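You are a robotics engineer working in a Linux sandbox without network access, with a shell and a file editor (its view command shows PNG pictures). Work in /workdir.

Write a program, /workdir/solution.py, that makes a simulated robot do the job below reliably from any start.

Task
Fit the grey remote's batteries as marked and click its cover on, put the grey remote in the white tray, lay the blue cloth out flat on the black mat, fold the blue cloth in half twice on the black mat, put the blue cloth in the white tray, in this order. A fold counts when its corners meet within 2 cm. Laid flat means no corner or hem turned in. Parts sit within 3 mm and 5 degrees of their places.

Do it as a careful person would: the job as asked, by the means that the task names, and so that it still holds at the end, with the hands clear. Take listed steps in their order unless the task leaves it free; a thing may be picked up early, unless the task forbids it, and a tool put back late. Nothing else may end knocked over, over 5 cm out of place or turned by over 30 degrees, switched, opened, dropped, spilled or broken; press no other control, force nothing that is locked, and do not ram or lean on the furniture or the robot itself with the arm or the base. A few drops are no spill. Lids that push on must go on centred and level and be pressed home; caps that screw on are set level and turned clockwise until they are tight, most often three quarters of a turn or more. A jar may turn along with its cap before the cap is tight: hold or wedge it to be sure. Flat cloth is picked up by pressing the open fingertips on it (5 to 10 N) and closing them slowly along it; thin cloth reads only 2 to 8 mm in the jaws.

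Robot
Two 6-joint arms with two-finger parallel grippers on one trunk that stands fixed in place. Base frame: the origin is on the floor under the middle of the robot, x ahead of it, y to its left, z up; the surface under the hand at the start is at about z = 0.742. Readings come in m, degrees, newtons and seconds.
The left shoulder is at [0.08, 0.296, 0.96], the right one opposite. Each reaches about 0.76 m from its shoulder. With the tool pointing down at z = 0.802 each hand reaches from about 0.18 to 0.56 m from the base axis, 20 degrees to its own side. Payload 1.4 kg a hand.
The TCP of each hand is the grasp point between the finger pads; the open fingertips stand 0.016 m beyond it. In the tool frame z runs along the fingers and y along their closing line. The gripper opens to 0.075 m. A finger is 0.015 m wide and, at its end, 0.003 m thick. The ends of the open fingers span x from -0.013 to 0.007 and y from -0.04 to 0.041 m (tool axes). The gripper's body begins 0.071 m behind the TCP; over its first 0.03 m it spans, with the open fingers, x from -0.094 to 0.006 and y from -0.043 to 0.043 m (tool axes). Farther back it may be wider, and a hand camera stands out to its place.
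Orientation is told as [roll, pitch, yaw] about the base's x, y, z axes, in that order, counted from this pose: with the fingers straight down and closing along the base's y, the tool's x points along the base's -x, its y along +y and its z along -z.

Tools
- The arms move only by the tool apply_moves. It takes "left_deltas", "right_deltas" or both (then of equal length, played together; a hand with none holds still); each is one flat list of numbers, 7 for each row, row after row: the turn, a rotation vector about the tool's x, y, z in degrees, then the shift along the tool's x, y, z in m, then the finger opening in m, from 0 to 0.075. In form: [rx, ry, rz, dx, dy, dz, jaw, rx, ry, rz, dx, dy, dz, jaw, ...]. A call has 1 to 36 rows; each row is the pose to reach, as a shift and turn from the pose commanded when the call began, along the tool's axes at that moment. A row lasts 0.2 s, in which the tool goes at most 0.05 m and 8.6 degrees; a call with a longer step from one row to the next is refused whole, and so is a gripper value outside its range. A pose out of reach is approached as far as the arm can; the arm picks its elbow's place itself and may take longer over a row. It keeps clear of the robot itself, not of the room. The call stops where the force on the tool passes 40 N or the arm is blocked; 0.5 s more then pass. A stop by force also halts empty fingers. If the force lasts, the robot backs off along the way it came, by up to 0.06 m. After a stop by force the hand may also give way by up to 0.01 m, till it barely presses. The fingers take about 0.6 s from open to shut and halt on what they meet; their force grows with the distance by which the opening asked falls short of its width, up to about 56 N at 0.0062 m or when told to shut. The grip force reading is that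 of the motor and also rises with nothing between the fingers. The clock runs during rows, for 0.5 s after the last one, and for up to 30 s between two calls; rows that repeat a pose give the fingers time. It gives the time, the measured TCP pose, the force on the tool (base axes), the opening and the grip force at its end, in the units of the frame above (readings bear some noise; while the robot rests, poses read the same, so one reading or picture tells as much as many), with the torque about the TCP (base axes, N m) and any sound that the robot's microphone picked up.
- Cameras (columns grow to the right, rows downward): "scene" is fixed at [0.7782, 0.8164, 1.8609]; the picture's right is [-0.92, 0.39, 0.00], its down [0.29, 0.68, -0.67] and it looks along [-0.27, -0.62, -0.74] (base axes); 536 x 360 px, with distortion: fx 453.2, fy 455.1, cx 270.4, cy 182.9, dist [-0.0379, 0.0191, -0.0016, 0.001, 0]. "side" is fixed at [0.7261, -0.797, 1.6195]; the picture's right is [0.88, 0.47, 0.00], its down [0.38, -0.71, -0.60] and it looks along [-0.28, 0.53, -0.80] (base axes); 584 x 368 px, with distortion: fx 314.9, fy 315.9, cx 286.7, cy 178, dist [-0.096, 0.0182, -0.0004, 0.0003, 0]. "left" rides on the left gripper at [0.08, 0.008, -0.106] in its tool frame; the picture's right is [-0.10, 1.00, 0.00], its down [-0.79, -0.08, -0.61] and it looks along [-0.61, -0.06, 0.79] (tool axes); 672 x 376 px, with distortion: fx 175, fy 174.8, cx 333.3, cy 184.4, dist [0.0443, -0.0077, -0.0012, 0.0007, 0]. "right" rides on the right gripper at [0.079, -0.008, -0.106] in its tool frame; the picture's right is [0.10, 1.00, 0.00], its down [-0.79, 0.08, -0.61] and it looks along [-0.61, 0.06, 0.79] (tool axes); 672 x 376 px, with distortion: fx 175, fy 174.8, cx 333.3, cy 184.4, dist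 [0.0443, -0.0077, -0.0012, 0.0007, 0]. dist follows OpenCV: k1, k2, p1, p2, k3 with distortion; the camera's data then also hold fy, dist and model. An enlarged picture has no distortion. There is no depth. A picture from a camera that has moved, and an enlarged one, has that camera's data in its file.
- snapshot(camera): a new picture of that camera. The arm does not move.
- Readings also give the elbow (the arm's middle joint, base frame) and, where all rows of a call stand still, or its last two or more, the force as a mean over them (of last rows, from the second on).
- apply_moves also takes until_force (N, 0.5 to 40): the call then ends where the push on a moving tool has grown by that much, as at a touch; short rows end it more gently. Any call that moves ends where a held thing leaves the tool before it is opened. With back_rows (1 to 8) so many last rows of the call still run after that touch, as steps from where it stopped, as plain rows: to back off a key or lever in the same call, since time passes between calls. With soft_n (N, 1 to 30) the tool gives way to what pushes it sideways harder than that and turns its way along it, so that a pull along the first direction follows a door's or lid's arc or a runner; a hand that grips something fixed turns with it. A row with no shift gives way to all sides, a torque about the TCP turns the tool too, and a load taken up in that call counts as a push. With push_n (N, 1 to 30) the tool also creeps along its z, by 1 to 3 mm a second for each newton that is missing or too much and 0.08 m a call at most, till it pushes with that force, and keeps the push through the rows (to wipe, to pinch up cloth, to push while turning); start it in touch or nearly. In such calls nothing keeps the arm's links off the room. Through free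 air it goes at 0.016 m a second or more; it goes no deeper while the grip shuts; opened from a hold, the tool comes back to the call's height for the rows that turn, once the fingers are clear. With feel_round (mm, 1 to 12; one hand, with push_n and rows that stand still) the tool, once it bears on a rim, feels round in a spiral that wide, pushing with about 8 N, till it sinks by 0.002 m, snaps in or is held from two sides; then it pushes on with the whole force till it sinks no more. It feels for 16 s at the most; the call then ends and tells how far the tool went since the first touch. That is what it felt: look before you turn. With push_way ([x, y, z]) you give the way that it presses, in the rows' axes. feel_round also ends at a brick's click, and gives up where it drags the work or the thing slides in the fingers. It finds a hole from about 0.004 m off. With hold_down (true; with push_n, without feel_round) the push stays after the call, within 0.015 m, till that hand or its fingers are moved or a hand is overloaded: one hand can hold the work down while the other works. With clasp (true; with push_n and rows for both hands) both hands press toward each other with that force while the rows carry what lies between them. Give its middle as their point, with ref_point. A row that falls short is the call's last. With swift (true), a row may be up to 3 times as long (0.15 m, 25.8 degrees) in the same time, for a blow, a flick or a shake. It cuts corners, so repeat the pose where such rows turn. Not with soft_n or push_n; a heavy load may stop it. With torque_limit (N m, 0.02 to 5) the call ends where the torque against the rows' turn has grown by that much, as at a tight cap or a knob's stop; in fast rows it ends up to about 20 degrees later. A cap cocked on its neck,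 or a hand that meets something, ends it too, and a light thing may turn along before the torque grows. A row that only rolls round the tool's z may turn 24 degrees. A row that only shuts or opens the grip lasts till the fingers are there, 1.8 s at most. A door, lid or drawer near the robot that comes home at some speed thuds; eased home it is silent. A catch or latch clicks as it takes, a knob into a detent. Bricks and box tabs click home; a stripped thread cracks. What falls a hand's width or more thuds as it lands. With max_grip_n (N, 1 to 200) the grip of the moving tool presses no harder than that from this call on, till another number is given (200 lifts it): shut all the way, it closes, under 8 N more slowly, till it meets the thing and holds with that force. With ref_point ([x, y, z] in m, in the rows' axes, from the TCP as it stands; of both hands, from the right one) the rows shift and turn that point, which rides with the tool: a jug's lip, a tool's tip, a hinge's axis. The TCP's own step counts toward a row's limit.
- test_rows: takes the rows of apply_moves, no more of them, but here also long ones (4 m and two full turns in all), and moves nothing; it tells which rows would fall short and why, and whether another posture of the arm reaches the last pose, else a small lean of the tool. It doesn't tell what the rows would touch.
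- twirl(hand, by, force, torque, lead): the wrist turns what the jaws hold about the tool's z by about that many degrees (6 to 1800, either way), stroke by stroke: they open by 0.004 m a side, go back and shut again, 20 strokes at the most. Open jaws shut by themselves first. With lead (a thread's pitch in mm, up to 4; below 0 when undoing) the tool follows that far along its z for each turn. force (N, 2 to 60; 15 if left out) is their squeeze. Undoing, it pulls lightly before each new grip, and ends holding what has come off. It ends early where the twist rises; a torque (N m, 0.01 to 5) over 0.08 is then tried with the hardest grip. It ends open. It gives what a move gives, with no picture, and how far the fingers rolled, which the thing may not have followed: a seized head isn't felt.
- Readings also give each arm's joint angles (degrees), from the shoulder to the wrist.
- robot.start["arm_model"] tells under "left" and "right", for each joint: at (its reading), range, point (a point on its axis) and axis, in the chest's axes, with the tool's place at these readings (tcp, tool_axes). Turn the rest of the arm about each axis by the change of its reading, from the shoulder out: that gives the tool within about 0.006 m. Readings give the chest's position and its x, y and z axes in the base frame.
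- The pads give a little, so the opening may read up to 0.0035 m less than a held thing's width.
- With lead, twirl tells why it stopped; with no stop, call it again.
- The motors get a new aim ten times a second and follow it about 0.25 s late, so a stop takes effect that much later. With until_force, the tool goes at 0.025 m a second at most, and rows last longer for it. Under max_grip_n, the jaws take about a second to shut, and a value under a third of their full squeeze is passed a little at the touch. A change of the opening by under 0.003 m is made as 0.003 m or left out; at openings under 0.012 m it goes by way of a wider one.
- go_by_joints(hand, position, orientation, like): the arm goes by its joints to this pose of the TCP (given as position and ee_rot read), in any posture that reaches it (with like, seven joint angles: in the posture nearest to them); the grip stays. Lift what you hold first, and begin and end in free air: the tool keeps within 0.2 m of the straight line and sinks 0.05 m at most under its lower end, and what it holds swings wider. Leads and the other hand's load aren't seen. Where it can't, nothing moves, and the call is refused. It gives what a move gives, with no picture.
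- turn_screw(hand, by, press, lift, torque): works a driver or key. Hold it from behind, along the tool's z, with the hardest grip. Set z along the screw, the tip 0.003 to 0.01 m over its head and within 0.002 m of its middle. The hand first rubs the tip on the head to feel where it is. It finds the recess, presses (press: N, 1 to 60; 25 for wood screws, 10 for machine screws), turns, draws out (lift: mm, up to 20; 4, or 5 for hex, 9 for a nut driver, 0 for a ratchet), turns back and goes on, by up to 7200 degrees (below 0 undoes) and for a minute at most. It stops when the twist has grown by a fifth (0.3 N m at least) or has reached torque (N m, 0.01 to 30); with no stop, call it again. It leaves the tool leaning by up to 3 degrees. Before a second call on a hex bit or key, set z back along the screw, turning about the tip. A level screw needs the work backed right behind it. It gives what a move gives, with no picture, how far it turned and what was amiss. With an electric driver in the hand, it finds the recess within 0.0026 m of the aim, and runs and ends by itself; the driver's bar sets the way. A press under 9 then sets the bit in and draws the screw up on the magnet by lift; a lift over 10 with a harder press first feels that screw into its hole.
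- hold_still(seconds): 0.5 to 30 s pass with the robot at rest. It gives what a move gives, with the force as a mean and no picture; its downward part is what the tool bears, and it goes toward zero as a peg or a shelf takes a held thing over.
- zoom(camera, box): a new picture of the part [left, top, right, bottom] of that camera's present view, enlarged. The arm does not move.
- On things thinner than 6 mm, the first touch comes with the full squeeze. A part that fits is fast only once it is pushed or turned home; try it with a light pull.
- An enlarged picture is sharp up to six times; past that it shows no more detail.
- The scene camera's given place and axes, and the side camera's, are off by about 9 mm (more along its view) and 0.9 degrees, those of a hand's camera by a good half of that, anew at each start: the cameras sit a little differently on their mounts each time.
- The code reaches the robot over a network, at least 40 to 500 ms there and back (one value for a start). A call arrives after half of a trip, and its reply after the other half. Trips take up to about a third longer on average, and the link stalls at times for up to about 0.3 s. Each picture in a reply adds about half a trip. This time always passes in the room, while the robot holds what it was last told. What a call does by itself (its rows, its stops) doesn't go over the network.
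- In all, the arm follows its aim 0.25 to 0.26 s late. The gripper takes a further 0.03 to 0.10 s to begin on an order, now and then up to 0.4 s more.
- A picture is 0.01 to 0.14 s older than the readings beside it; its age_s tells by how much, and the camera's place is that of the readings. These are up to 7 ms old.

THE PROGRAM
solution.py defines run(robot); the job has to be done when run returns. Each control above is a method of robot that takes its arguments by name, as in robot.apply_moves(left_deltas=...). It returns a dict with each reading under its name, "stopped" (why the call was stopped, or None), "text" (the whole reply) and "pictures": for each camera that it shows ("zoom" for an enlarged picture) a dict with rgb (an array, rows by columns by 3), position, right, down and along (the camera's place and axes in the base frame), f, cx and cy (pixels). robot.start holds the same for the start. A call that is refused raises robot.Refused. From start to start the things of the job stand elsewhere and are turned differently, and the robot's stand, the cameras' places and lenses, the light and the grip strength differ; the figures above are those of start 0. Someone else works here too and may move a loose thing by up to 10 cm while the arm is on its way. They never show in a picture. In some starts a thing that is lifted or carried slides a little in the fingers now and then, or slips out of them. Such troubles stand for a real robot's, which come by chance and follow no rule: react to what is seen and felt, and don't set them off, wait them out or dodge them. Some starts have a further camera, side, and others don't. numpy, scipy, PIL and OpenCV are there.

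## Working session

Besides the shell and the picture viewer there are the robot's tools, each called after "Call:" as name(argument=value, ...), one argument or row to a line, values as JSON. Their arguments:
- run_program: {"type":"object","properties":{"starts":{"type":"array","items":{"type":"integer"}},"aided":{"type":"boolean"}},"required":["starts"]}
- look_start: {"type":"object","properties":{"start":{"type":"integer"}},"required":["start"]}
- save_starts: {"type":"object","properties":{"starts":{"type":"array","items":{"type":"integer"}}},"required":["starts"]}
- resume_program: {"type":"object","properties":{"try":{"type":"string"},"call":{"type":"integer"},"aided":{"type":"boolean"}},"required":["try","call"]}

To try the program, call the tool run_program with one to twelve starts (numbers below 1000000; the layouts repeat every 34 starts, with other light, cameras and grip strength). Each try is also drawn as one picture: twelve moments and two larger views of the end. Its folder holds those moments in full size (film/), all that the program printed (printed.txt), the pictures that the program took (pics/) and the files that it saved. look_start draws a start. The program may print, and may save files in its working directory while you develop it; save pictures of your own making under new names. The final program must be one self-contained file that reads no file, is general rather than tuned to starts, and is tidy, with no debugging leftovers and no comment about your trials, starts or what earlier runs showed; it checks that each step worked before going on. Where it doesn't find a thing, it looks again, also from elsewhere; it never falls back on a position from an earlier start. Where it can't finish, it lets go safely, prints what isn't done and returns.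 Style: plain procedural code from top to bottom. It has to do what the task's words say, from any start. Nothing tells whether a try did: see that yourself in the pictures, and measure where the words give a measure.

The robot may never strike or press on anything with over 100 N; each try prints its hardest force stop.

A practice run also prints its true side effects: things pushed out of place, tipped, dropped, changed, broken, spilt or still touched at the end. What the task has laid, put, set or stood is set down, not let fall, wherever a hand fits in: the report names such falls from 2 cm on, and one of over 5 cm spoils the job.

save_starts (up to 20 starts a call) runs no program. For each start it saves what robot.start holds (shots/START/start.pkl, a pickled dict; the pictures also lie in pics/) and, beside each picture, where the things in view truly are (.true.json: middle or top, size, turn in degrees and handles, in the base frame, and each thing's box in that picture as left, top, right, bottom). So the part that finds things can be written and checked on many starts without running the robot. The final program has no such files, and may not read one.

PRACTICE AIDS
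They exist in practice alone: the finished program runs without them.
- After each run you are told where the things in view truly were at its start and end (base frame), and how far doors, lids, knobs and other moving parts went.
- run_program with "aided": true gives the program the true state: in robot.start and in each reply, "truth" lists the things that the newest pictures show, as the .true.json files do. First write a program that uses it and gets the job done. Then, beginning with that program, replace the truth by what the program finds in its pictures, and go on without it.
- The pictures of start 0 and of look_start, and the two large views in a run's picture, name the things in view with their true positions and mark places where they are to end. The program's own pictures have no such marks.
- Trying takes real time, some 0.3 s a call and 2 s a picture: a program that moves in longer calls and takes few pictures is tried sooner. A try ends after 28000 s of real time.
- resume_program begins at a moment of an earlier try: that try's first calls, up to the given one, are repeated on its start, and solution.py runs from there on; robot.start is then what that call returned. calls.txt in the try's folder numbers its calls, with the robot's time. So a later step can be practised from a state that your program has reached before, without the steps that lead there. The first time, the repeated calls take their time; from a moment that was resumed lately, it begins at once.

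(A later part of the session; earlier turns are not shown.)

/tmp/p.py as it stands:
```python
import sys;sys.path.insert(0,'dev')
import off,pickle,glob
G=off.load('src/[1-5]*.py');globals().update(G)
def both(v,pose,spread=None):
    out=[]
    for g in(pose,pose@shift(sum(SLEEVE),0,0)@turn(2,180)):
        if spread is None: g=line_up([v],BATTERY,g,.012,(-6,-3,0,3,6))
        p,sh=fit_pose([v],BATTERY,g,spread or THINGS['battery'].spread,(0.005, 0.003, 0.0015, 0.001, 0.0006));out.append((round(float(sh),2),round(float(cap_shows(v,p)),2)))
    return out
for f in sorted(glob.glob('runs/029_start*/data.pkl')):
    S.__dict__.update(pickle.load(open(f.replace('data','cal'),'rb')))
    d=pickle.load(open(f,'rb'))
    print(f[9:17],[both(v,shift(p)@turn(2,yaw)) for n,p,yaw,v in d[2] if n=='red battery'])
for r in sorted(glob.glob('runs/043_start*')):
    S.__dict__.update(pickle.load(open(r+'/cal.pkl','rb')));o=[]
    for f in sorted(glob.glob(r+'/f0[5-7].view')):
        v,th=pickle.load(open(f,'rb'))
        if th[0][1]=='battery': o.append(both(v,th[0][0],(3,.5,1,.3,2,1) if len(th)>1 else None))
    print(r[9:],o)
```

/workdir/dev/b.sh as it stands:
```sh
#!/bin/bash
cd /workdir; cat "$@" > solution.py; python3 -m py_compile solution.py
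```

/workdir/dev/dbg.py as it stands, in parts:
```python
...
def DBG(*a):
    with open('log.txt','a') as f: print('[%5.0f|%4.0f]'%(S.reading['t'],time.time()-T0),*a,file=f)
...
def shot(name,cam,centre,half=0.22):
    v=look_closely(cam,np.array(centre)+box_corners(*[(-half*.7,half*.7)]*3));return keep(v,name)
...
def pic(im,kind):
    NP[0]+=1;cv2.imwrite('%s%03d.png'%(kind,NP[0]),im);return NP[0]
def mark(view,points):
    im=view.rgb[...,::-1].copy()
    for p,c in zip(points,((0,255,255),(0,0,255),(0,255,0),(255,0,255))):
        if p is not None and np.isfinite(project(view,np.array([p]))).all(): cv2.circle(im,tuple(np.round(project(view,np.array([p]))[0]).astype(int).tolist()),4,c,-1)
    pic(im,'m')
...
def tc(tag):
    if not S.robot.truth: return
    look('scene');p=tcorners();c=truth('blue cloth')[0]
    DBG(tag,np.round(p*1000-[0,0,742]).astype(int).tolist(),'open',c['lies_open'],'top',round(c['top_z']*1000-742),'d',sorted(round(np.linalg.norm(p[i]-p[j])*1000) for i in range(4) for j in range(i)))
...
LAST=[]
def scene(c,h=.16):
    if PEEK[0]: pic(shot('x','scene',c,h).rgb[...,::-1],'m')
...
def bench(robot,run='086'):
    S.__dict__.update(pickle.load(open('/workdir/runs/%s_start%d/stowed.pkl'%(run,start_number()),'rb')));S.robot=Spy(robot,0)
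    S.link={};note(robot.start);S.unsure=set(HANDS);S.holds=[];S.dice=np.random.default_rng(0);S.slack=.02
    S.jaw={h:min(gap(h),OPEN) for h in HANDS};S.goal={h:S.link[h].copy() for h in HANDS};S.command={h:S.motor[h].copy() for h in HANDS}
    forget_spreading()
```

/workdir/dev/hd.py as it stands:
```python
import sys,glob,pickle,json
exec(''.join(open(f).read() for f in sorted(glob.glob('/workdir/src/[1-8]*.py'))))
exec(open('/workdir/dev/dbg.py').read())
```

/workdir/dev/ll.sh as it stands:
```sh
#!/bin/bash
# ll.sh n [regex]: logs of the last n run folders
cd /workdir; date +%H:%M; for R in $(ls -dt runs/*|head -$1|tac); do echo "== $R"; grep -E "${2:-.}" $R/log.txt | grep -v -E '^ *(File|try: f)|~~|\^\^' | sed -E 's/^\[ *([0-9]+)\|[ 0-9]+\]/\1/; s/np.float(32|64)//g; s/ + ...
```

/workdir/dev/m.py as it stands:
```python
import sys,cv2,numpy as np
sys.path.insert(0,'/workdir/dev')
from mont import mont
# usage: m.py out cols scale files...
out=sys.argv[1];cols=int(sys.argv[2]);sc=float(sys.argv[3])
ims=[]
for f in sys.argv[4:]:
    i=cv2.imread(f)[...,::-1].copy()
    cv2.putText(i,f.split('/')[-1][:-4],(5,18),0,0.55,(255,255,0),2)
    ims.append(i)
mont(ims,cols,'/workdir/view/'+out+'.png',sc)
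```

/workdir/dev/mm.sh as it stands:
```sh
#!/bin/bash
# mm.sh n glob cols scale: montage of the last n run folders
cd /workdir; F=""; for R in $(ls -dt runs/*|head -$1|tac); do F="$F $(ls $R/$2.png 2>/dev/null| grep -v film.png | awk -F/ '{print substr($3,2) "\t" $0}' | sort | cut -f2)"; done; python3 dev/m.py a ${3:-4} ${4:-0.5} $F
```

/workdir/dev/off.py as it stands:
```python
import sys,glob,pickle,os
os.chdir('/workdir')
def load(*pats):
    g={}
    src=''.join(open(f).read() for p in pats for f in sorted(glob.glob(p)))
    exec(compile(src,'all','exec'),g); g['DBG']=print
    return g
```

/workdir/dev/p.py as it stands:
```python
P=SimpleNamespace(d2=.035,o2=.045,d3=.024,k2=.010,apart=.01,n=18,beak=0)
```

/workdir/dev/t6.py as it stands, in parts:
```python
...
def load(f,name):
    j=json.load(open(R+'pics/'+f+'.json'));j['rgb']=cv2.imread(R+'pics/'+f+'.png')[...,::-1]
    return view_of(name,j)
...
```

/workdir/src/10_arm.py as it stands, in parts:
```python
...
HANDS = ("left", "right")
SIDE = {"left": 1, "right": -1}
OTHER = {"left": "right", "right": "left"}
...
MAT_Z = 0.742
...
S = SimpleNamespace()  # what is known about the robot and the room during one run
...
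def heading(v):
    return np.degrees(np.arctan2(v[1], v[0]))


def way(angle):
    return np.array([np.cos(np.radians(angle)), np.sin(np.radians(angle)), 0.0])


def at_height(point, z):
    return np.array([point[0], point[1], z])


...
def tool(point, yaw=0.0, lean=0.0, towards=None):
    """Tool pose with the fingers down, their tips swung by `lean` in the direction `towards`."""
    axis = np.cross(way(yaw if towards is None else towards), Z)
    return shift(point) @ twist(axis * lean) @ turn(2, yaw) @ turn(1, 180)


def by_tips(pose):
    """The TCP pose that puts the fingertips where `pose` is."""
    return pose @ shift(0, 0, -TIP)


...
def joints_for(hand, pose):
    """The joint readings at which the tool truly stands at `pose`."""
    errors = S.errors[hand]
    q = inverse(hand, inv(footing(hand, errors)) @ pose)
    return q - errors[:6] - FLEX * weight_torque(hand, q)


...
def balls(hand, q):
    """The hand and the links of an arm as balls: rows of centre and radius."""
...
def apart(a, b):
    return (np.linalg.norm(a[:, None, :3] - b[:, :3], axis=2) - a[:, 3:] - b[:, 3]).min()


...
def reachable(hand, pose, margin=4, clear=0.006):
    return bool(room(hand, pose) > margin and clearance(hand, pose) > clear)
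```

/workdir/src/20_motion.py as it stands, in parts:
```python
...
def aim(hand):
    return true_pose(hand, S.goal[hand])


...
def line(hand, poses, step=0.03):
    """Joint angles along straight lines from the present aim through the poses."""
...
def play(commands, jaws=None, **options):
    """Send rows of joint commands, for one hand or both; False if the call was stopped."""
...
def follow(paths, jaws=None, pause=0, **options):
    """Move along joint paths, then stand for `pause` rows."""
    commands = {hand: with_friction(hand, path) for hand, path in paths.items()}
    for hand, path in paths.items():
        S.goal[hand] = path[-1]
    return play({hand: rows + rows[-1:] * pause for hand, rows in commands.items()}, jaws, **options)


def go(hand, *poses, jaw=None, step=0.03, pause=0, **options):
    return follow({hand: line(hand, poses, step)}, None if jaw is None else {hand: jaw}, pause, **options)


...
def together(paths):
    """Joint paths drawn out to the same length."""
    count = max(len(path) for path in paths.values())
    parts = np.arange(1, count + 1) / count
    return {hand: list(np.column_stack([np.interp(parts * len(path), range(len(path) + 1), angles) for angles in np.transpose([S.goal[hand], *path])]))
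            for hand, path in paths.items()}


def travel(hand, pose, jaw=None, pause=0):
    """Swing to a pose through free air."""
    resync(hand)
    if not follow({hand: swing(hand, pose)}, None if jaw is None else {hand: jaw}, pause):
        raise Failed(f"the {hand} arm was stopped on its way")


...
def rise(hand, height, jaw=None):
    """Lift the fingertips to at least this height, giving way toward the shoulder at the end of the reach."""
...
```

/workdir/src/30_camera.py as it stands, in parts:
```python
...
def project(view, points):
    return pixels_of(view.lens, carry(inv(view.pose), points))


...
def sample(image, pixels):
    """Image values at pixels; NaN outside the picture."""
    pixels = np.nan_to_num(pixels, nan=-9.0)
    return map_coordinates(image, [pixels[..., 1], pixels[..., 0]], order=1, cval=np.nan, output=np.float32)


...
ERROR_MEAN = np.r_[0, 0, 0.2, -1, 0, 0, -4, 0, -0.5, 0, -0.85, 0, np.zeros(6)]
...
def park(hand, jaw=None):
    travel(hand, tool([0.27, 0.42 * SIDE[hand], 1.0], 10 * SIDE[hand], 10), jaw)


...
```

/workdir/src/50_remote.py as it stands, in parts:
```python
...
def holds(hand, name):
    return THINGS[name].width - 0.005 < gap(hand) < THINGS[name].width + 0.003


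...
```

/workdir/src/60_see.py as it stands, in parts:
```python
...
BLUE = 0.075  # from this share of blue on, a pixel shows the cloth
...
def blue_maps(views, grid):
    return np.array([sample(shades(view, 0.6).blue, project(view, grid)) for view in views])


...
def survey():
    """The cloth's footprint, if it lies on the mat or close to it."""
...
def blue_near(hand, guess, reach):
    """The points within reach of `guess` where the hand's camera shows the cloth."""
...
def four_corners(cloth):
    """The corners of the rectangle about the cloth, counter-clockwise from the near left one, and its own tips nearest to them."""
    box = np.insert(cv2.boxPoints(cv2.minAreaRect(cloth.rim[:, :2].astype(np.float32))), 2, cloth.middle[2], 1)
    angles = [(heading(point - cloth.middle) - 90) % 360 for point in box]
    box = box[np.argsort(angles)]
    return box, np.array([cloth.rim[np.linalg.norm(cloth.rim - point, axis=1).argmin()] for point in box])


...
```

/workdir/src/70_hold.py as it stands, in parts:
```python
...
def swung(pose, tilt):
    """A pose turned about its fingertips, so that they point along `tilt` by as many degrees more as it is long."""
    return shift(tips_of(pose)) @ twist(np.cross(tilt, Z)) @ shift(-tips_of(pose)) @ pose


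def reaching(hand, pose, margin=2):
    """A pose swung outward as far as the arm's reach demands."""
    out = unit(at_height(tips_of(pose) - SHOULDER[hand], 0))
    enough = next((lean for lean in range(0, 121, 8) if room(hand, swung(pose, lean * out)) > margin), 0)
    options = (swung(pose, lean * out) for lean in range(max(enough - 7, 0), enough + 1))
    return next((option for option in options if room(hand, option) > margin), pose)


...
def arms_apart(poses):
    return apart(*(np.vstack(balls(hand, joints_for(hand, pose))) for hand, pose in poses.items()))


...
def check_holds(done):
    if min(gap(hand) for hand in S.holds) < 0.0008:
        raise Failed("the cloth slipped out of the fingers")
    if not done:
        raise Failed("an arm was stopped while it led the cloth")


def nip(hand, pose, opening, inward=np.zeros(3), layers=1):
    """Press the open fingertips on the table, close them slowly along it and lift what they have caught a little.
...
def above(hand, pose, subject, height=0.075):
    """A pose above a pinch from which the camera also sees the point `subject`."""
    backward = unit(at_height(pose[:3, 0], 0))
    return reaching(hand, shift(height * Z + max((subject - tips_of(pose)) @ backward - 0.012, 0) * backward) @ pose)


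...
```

```bash
cd /workdir; cat > dev/t8.py <<'E'
exec(open('/workdir/dev/hd.py').read())
S.errors={h:ERROR_MEAN.copy() for h in HANDS}
def opts(h,p,yaws,leans,rolls):
    for y in yaws:
      for l in leans:
        for r in rolls:
            P=swung(by_tips(tool(p,y,l)),-r*SIDE[h]*way(y+90))
            if reachable(h,P,4,.008): yield (y,l,r),np.vstack(balls(h,joints_for(h,P)))
span=.13
def best(A,B):
    c=[(max(48-round(apart(a[1],b[1])*1000),0)*6+sum(map(abs,a[0]+b[0])),round(apart(a[1],b[1])*1000),a[0],b[0]) for a in A for b in B]
    return min(c)[1:] if c else None
for xn in (.32,.35):
  for my in (-.2,-.12,-.04,.04):
   for near,far in (HANDS,HANDS[::-1]):
    pn,pf=np.array([xn,my,MAT_Z]),np.array([xn+span,my,MAT_Z])
    R=range(0,61,15)
    a=best(list(opts(near,pn+.02*Z,[0],(0,15,30),R)),list(opts(far,pf,[0],(-15,0,15),[0])))
    b=best(list(opts(near,pn,[0],(0,15,30),[0])),list(opts(far,pf+.02*Z,[0],(-15,0,15),R)))
    c=best(list(opts(near,pn+.17*Z,[0],(0,15,30),R)),list(opts(far,pf+.17*Z,[0],(-15,0,15),R)))
    print(xn,my,near,'near first',a,'far first',b,'air',c)
E
OMP_NUM_THREADS=1 python3 dev/t8.py
```

```text
0.32 -0.2 left near first (48, (0, 15, 60), (0, 0, 0)) far first None air (63, (0, 15, 45), (0, 0, 15))
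0.32 -0.2 right near first None far first (56, (0, 15, 0), (0, 0, 60)) air (64, (0, 15, 0), (0, 0, 60))
0.32 -0.12 left near first (24, (0, 0, 45), (0, 0, 0)) far first (52, (0, 15, 0), (0, -15, 45)) air (64, (0, 15, 30), (0, 0, 30))
0.32 -0.12 right near first None far first (33, (0, 15, 0), (0, 0, 45)) air (64, (0, 15, 0), (0, 0, 60))
0.32 -0.04 left near first (25, (0, 0, 45), (0, 0, 0)) far first (53, (0, 15, 0), (0, -15, 45)) air (64, (0, 15, 30), (0, 0, 30))
0.32 -0.04 right near first (12, (0, 15, 45), (0, 15, 0)) far first (53, (0, 15, 0), (0, -15, 45)) air (65, (0, 15, 0), (0, 0, 60))
0.32 0.04 left near first (12, (0, 15, 45), (0, 15, 0)) far first (53, (0, 15, 0), (0, -15, 45)) air (65, (0, 15, 0), (0, 0, 60))
0.32 0.04 right near first (25, (0, 0, 45), (0, 0, 0)) far first (53, (0, 15, 0), (0, -15, 45)) air (64, (0, 15, 30), (0, 0, 30))
0.35 -0.2 left near first (48, (0, 15, 60), (0, 0, 0)) far first None air (63, (0, 15, 45), (0, 0, 15))
0.35 -0.2 right near first None far first (56, (0, 15, 0), (0, 0, 60)) air (56, (0, 15, 15), (0, 15, 60))
0.35 -0.12 left near first (32, (0, 30, 45), (0, 0, 0)) far first (33, (0, 15, 0), (0, 0, 45)) air (64, (0, 15, 30), (0, 0, 30))
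0.35 -0.12 right near first None far first (33, (0, 15, 0), (0, 0, 45)) air (64, (0, 15, 0), (0, 0, 60))
0.35 -0.04 left near first (12, (0, 15, 45), (0, 15, 0)) far first (33, (0, 15, 0), (0, 0, 45)) air (64, (0, 15, 30), (0, 0, 30))
0.35 -0.04 right near first (13, (0, 15, 45), (0, 15, 0)) far first (33, (0, 15, 0), (0, 0, 45)) air (65, (0, 15, 0), (0, 0, 60))
0.35 0.04 left near first (13, (0, 15, 45), (0, 15, 0)) far first (33, (0, 15, 0), (0, 0, 45)) air (65, (0, 15, 0), (0, 0, 60))
0.35 0.04 right near first (12, (0, 15, 45), (0, 15, 0)) far first (33, (0, 15, 0), (0, 0, 45)) air (64, (0, 15, 30), (0, 0, 30))
```

```bash
cd /workdir; cat > dev/x.py <<'E'
def edge_point(hand, pose, guess, inward):
    rise(hand, MAT_Z + 0.07)
    travel(hand, above(hand, pose, guess), P.o, pause=1)
    points = blue_near(hand, guess, 0.04)
    lane = points[np.abs((points - guess) @ np.cross(inward, Z)) < 0.03]
    found = guess + np.percentile((lane - guess) @ inward, 1) * inward; mark(LAST[0], [guess, found])
    return found
def flat_pose(point,yaw,lean): return by_tips(tool(at_height(point, MAT_Z) + 0.007 * abs(np.sin(np.radians(lean))) * (Z + way(yaw)), yaw, lean))
def halve(cloth, far):
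    near, u = OTHER[far], SIDE[far]
    tips = four_corners(cloth)[1]; DBG('tips',np.round(tips*1000))
    ends = {near: (tips[0] + tips[1]) / 2, far: (tips[2] + tips[3]) / 2}
    yaw = heading(ends[far] - ends[near]); side = u * way(yaw + 90)
    def held(hand, point, roll):
        return reaching(hand, swung(by_tips(tool(point, yaw, 12 * (hand == near))), -roll * side))
    park(near); at = {}
    for hand, inward, inset in ((far, -way(yaw), .014), (near, way(yaw), P.inset)):
        lean = 12 * (hand == near)
        point = edge_point(hand, flat_pose(ends[hand] + inset * inward, yaw, lean), ends[hand], inward) + inset * inward
        if hand == near: DBG('apart', arms_apart({h: aim(h) for h in HANDS}), arms_apart({far: aim(far), near: flat_pose(point, yaw, lean)}))
        met = nip(hand, flat_pose(point, yaw, lean), P.o)
        DBG('met', np.round((met - point) * 1000)); S.holds.append(hand); at[hand] = point; tc('nipped')
        if hand == far:
            check_holds(go(far, held(far, at_height(point, MAT_Z + .025), 58), step=.012, pause=1)); scene(point)
    def move(*stations, pause=1):
        paths = {h: line(h, [held(h, at_height(at[h] + along * side, MAT_Z + up), 58 * (h == far)) for along, up in stations], .015) for h in HANDS}
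        check_holds(follow(together(paths), pause=pause)); DBG('apart', arms_apart({h: aim(h) for h in HANDS}))
    m=(at[far]+at[near])/2
    move((0, .05), (0, .165)); tc('hung'); scene(at_height(m,.82)); pic(shot('x','side',at_height(m,.82),.16).rgb[...,::-1],'m') if 'side' in S.lens else 0
    move((-.03, .16), (0, .135), (.06, .09)); tc('mid'); scene(m)
    move((.115, .045), (.145, .014)); tc('placed'); scene(m+.07*side)
    S.holds = []
    play({h: [S.command[h]] * 3 for h in HANDS}, {h: .022 for h in HANDS})
    follow(together({h: line(h, [held(h, at_height(at[h] + along * side, MAT_Z + up), 58 * (h == far)) for along, up in ((.165, .03), (.17, .09))], .015) for h in HANDS}), pause=1); tc('off')
@guard
def run(robot):
    bench(robot);cloth=survey();tc('now')
    halve(cloth,'right')
    cloth=survey();tc('now');scene(cloth.middle,.12)
E
echo "P=SimpleNamespace(o=.045,inset=.014,d2=.035,o2=.04,d3=.024,k2=.006,apart=.01,n=18,beak=1)" > dev/p.py; dev/b.sh src/[1-9]*.py dev/dbg.py dev/p.py dev/x.py; sed -n '/^def park/,/^$/p' src/*.py
```

```text
def park(hand, jaw=None):
    travel(hand, tool([0.27, 0.42 * SIDE[hand], 1.0], 10 * SIDE[hand], 10), jaw)
```

Call:
resume_program(
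  try="089_start22",
  call=517,
  aided=true,
)

```text
start 22: the program ran to its end; ended at 1006 s after 63 calls; force stops 0; side effects: none; picture: runs/098_start22/film.png
truly, at the start (base frame, m): grey remote middle [0.497, 0.28, 0.751], turned -86.0 degrees; red battery middle [0.534, 0.415, 0.747], turned 0.0 degrees; red battery middle [0.373, 0.279, 0.755], turned -83.0 degrees; battery cover middle [0.367, 0.191, 0.746], turned -168.0 degrees; white tray top [0.51, -0.47, 0.744], turned -105.0 degrees; blue cloth middle [0.651, 0.352, 0.758], its own corners [[0.517, 0.35, 0.741], [0.598, 0.25, 0.741], [0.726, 0.361, 0.741], [0.595, 0.432, 0.749]], 30% lying open; black mat top [0.536, -0.08, 0.742], turned -90.0 degrees; battery rest middle [0.353, 0.277, 0.745], turned -83.0 degrees
truly, at the end (base frame, m): grey remote middle [0.406, -0.445, 0.755], turned 75.0 degrees; battery cover middle [0.395, -0.485, 0.761], turned 76.0 degrees; white tray top [0.511, -0.472, 0.744], turned -104.0 degrees; blue cloth middle [0.436, -0.151, 0.753], its own corners [[0.37, -0.067, 0.744], [0.37, -0.124, 0.743], [0.348, -0.088, 0.753], [0.388, -0.07, 0.753]], 27% lying open; black mat top [0.536, -0.08, 0.742], turned -90.0 degrees; battery rest middle [0.352, 0.277, 0.745], turned -83.0 degrees; white tray middle [0.511, -0.472, 0.752], turned -104.0 degrees
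```

```bash
cd /workdir; dev/ll.sh 1; dev/mm.sh 1 '[ms]*' 4 0.55
```

```text
11:48
== runs/098_start22
916 SURVEY 1 area 0.50 [(0,90,4),(1,94,1),(2,103,3),(3,98,2)]
916 now [[385,101,11],[346,-199,15],[341,-201,1],[376,100,12]] open 0.49 top 20 d [9,15,300,302,303,305]
916 tips [[ 371. 95. 744.]
 [ 344. -202. 744.]
 [ 496. -212. 744.]
 [ 509. 94. 744.]]
934 >> 19 left tool
949 nip right 0.045 gap 0.0021 in 0 up -2
949 met [-1. 0. -4.]
949 nipped [[378,91,3],[358,-195,13],[350,-196,1],[388,98,12]] open 0.47 top 32 d [14,15,287,288,294,297]
958 apart 0.06135722061464659 0.04451907944088007
975 nip left 0.045 gap 0.0104 in 0 up -4
975 met [-1. -2. -5.]
975 nipped [[369,72,1],[353,-174,15],[349,-186,1],[389,82,11]] open 0.43 top 42 d [19,24,247,258,259,271]
979 apart 0.05321087374389229
979 hung [[370,-31,40],[363,-81,60],[341,-65,47],[384,-48,32]] open 0.09 top 196 d [23,30,45,48,49,54]
984 apart 0.05388863740962217
984 mid [[365,-34,4],[367,-116,1],[355,-59,4],[385,-42,3]] open 0.18 top 120 d [22,27,34,58,76,82]
988 apart 0.06365408385848745
988 placed [[367,-59,3],[367,-116,1],[345,-79,10],[386,-62,12]] open 0.25 top 44 d [21,31,44,44,57,58]
998 off [[367,-59,2],[367,-116,1],[345,-80,11],[385,-62,11]] open 0.27 top 38 d [20,32,43,44,57,58]
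1002 SURVEY 13 area 0.25 [(0,85,5),(1,84,3),(2,134,1),(3,132,2),(4,67,4)]
1002 now [[367,-59,2],[367,-116,1],[345,-80,11],[385,-62,11]] open 0.27 top 38 d [20,32,43,44,57,58]
```

View /workdir/view/a.png

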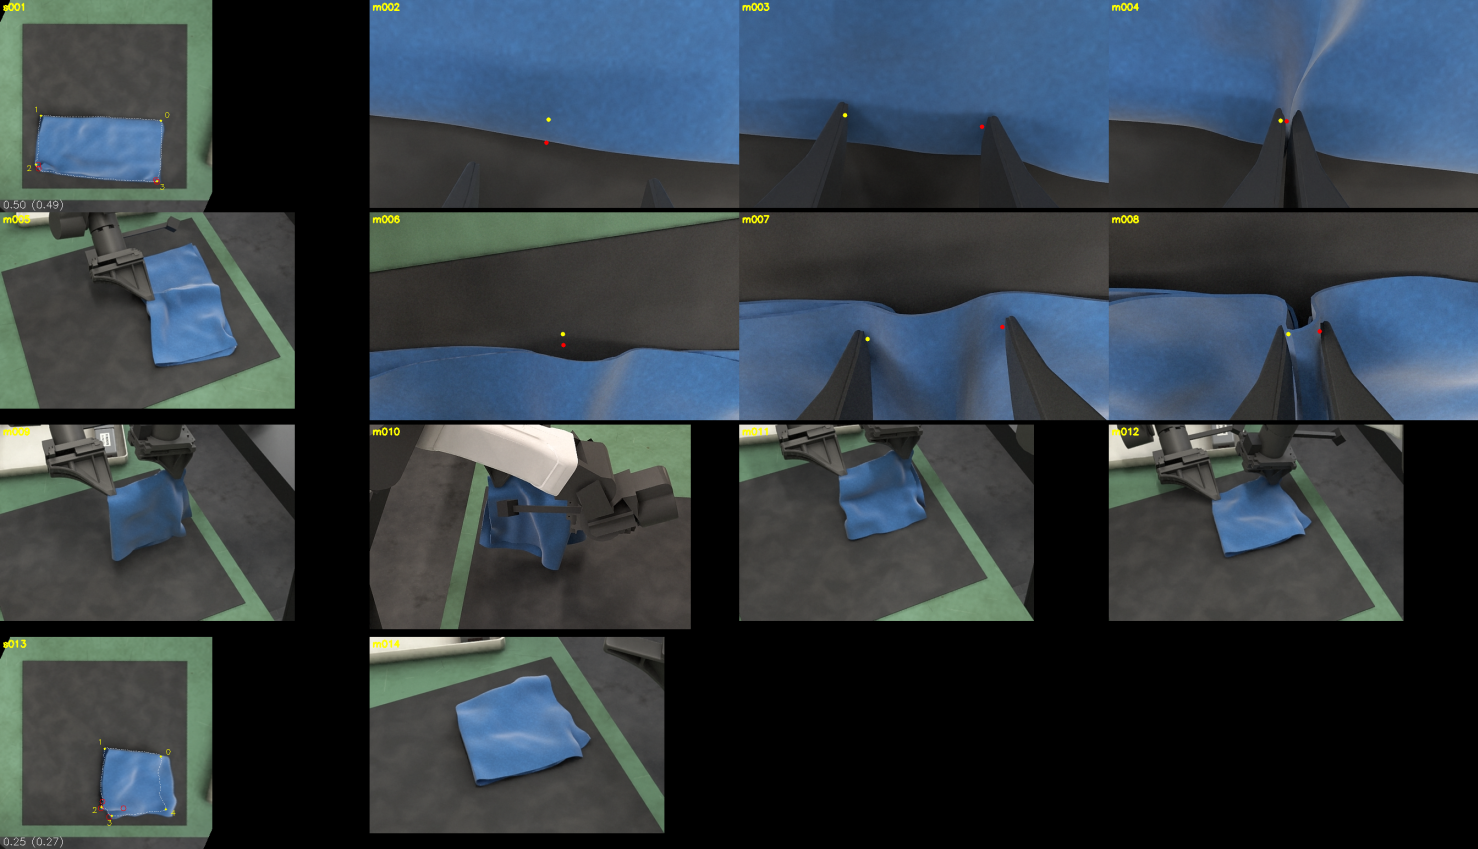

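```bash
cd /workdir
sed -n 1,150p src/30_camera.py; cat dev/cl.py dev/full.py
```

```text
# ---------------------------------------------------------------- cameras

def lens_of(picture):
    matrix = np.array([[picture["f"], 0, picture["cx"]], [0, picture.get("fy") or picture["f"], picture["cy"]], [0, 0, 1]])
    distortion = np.zeros(5) if picture.get("dist") is None else np.array(picture["dist"], float)
    return SimpleNamespace(matrix=matrix, distortion=distortion, size=np.array(picture["rgb"].shape[1::-1]))


def given_pose(picture):
    u, _, v = np.linalg.svd(np.column_stack([picture["right"], picture["down"], picture["along"]]))
    pose = shift(picture["position"])
    pose[:3, :3] = u @ v
    return pose


def mount(hand, errors=None):
    """The camera's true pose in the tool frame."""
    errors = S.errors[hand] if errors is None else errors
    return shift(errors[12:15] / 1000) @ twist(errors[15:18]) @ S.mount[hand]


def camera(name):
    """A view without a picture: where a camera now stands, and its lens."""
    pose = now(name) @ mount(name) if name in HANDS else S.fixed[name]
    return SimpleNamespace(name=name, pose=pose, lens=S.lens[name])


def view_of(name, picture):
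    if name in HANDS:
        note_joints(name, given_pose(picture) @ inv(S.mount[name]))
    view = camera(name)
    view.rgb, view.lens = picture["rgb"], lens_of(picture)
    view.arms = {hand: (S.link[hand].copy(), gap(hand)) for hand in HANDS}
    return view


def look(name):
    return view_of(name, listen(S.robot.snapshot(camera=name))["pictures"][name])


def look_closely(name, points):
    """An enlarged picture that holds the given points, as far as the camera sees them."""
    view = camera(name)
    pixels = project(view, points)
    pixels = np.clip(pixels[np.isfinite(pixels[:, 0])], 0, view.lens.size)
    if not len(pixels):
        return look(name)
    low, high = pixels.min(0), pixels.max(0)
    half = view.lens.size / 2 * np.clip(((high - low + 2) / view.lens.size).max(), 1 / 6, 1)
    if half[0] > view.lens.size[0] / 2.4:
        return look(name)
    middle = np.clip((low + high) / 2, half, view.lens.size - half)
    box = [int(round(v)) for v in (*(middle - half), *(middle + half))]
    return view_of(name, listen(S.robot.zoom(camera=name, box=box))["pictures"]["zoom"])


def pixels_of(lens, local):
    """Pixels of points given in the camera's own axes; NaN far outside its field."""
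    depth = np.where(local[..., 2] > 0.35 * np.linalg.norm(local, axis=-1), local[..., 2], np.nan)
    x, y = local[..., 0] / depth, local[..., 1] / depth
    k1, k2, p1, p2, k3 = lens.distortion
    r2 = x * x + y * y
    scale = 1 + r2 * (k1 + r2 * (k2 + r2 * k3))
    x, y = x * scale + 2 * p1 * x * y + p2 * (r2 + 2 * x * x), y * scale + p1 * (r2 + 2 * y * y) + 2 * p2 * x * y
    return np.stack([lens.matrix[0, 0] * x + lens.matrix[0, 2], lens.matrix[1, 1] * y + lens.matrix[1, 2]], -1)


def project(view, points):
    return pixels_of(view.lens, carry(inv(view.pose), points))


def rays(view, pixels):
    flat = cv2.undistortPoints(np.asarray(pixels, float).reshape(-1, 1, 2), view.lens.matrix, view.lens.distortion)[:, 0]
    return unit(np.column_stack([flat, np.ones(len(flat))]) @ view.pose[:3, :3].T)


def on_plane(view, pixels, z):
    along = rays(view, pixels)
    return place(view.pose) + along * ((z - view.pose[2, 3]) / along[:, 2:])


def sample(image, pixels):
    """Image values at pixels; NaN outside the picture."""
    pixels = np.nan_to_num(pixels, nan=-9.0)
    return map_coordinates(image, [pixels[..., 1], pixels[..., 0]], order=1, cval=np.nan, output=np.float32)


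def gripper_hulls(opening):
    """Convex pieces, in the tool frame, that enclose the fingers and the gripper's body."""
    fingers = [np.vstack([box_corners((-0.009, 0.008), (side * (opening / 2 - 0.001), side * (opening / 2 + 0.005)), [TIP + 0.001]),
                          box_corners((-0.075, 0.01), (side * (opening / 2 - 0.002), side * (opening / 2 + 0.04)), [-0.06])])
               for side in (-1, 1)]
    return fingers + [box_corners((-0.096, 0.008), (-0.05, 0.05), (-0.05, -0.2))]


def cover_up(mask, view, hull):
    """Mark the pixels that a convex body hides."""
    mixed = hull[:, None, None] + (hull[None, :, None] - hull[:, None, None]) * np.linspace(0, 0.5, 7)[:, None]
    pixels = project(view, mixed.reshape(-1, 3))
    pixels = pixels[np.isfinite(pixels[:, 0])]
    if len(pixels) > 2:
        cv2.fillConvexPoly(mask, cv2.convexHull(np.round(pixels).astype(np.int32)), 1)


def hidden_by_robot(view):
    """Mask of the pixels that the grippers, the arms and their platform may hide."""
    mask = np.zeros(view.rgb.shape[:2], np.uint8)
    for hand, (q, opening) in view.arms.items():
        pose = true_pose(hand, q)
        hulls = [carry(pose, hull) for hull in gripper_hulls(opening)]
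        if hand != view.name:
            ball = box_corners(*[(-0.035, 0.035)] * 3)
            joints = chain(hand, q)[1]
            hulls += [np.vstack([ball + a, ball + b]) for a, b in zip(joints[:4], joints[1:5])]
            hulls.append(carry(pose, box_corners((0, 0.1), (-0.02, 0.02), (-0.09, -0.14))))
        else:
            hulls += [carry(footing(hand, S.errors[hand]), box_corners((0.05, 0.167), (y, y + 0.11), PLATFORM[:, 2]))
                      for y in np.arange(-0.44, 0.4, 0.11)]
        for hull in hulls:
            cover_up(mask, view, hull)
    return mask > 0


def shades(view, blur=0.8):
    """Brightness and colour shares of a picture, NaN where the robot hides the room."""
    rgb = cv2.GaussianBlur(view.rgb.astype(np.float32), (0, 0), blur) / S.tint[view.name] + 2
    rgb[hidden_by_robot(view)] = np.nan
    red, green, blue = np.moveaxis(rgb / rgb.sum(2, keepdims=True), 2, 0)
    greenness = green - (red + blue) / 2
    return SimpleNamespace(light=rgb.mean(2), green=greenness, blue=blue - red - 0.35 * greenness, red=red - green,
                           pale=rgb.min(2) / np.nanpercentile(rgb[::4, ::4, 1], 80))


def outline(size_x, size_y, count, margin=0.03):
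    """Points along the edges of a centred rectangle, and the outward direction at each."""
    along = np.linspace(margin - 0.5, 0.5 - margin, count)
    points, outward = [], []
    for direction in (X, Y, -X, -Y):
        points.append((direction / 2 + np.outer(along, np.cross(Z, direction))) * [size_x, size_y, 0])
        outward.append(np.tile(direction, (count, 1)))
    return np.vstack(points), np.vstack(outward)


def find_edges(image, middle, normal, reach, or_falls=False):
    """Where the image rises most steeply along each normal, within `reach` pixels, and by how much."""
    offsets = np.arange(-reach - 2, reach + 2.1, 0.5)
    profile = sample(image, middle[:, None] + offsets[:, None] * normal[:, None])
    slope = np.nan_to_num(profile[:, 4:] - profile[:, :-4])
    slope = np.abs(slope) if or_falls else slope
    best = slope.argmax(1)
# cloth only; the small parts stay where they are
@guard
def run(robot):
    P.beak=start_number()%2
    begin(Spy(robot));S.place,S.filled,S.load={},[],None
    get_bearings();S.table=table_cells(look_over());PEEK[0]=False
    t=find_tray();S.place['remote']=t@shift(.103,0,0);save_state('stowed')
    do_cloth();save_state('end')
_run=run
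@guard
def run(robot):
    P.beak=start_number()%2
    _run(Spy(robot))
```

```bash
cd /workdir; python3 dev/sv.py 4 runs/098_start22/s013.sv; cat dev/sv.py | head -20
```

```text
import sys,pickle,glob
exec(''.join(open(f).read() for f in sorted(glob.glob('/workdir/src/[1-3]*.py'))))
# sv.py cols file... : zoomed rectified views of each survey by the two hand cameras (own half each)
tiles=[]
for f in sys.argv[2:]:
    cloth,tcs,t,mat,views=pickle.load(open(f,'rb'))
    m=cloth.middle;c=.0009;st=np.arange(.185,-.185,-c);g=np.stack(np.broadcast_arrays(m[0]+st[:,None],m[1]+st[None],MAT_Z+.002),-1)
    v=[w for w in views if w.name==('side' if any(w.name=='side' for w in views) and 0 else 'scene')][0]
    im=np.nan_to_num(np.stack([sample(v.rgb[...,k].astype(np.float32),project(v,g)) for k in(2,1,0)],-1)).astype(np.uint8).copy()
    cv2.putText(im,f.split('start')[1][:-3],(5,15),0,.5,(255,255,255),1);tiles.append(im)
n=int(sys.argv[1]);tiles+=[tiles[0]*0]*(-len(tiles)%n)
cv2.imwrite('/workdir/view/a.png',np.vstack([np.hstack(tiles[k:k+n]) for k in range(0,len(tiles),n)]))
```

```bash
cd /workdir; cat > dev/t9.py <<'E'
exec(open('/workdir/dev/hd.py').read())
f=sys.argv[1];n=f.split('start')[1].split('/')[0]
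S.__dict__.update(pickle.load(open(sys.argv[2] if len(sys.argv)>2 else '/workdir/runs/086_start%s/stowed.pkl'%n,'rb')))
cloth,tcs,t,mat,views=pickle.load(open(f,'rb'))
m=cloth.middle;c=.0012;st=np.arange(.2,-.2,-c);g=np.stack(np.broadcast_arrays(m[0]+st[:,None],m[1]+st[None],MAT_Z+.002),-1)
T=[]
for v in views:
    im=np.nan_to_num(np.stack([sample(v.rgb[...,k].astype(np.float32),project(v,g)) for k in(2,1,0)],-1)).astype(np.uint8).copy()
    b=blue_maps([v],g)[0];im[np.isnan(b)]//=3;im[(b<BLUE),2]=120;cv2.putText(im,v.name,(5,15),0,.5,(255,255,255),1);T.append(im)
cv2.imwrite('/workdir/view/a.png',np.hstack(T))
E
python3 dev/t9.py runs/098_start22/s013.sv
```

```text
(no output)
```

View /workdir/view/a.png

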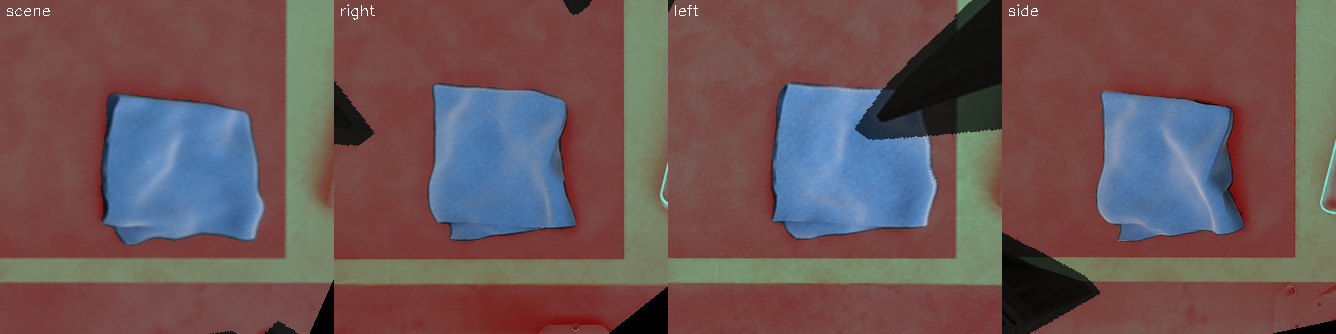

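```bash
cd /workdir; sed -n '/^def find_tray/,$p' src/40_parts.py | head -50; sed -n '/^def attempt/,/^$/p;/^def tray_has_moved/,/^$/p;/^def stow_remote/,/^def /p' src/[45]*.py
```

```text
def attempt(step, *arguments, tries=5):
    """Do a step, starting it afresh after each mishap."""
    for _ in range(tries):
        try:
            return step(*arguments)
        except Failed as trouble:
            print(f"{trouble}; trying again"); DBG('MISHAP', trouble)
            recover()
    raise Failed(f"too many mishaps")

def tray_has_moved():
    before = S.place["tray"]
    corners = frame_of("tray", before), frame_of("tray", see_tray(before))
    return np.linalg.norm(corners[0][:, None] - corners[1], axis=2).min(1).max() > 0.016

def stow_remote():
    """Set the remote across one end of the tray, the near one if the arm can."""
    tray = find_tray()
    goals = [tray @ shift(along, 0, 0.004) @ turn(2, yaw) for along in (0.103, 0.09, -0.103, 0.075, -0.08) for yaw in (90, -90)]
    for goals in (goals[:2], goals[:6], goals):
        if S.place.get("remote") is None:
            search("right", "remote")
        if plan("right", "remote", S.place["remote"], goals)[0] is not None:
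            break
    goal = fetch("right", "remote", goals)
    glide("right", shift(0, 0, CARRY) @ goal @ inv(S.load.held), pause=1)
    if tray_has_moved():
        raise Failed("the tray has moved")
    put_down(goal)
    sight("right", "remote")
    inside = carry(inv(see_tray(tray)), frame_of("remote", S.place["remote"], 0))
    DBG('in tray', np.round(inside[::2], 3).tolist())
    if (np.abs(inside) > [0.155, 0.105, 0.03]).any():
        raise Failed("the remote does not lie in the tray")
```

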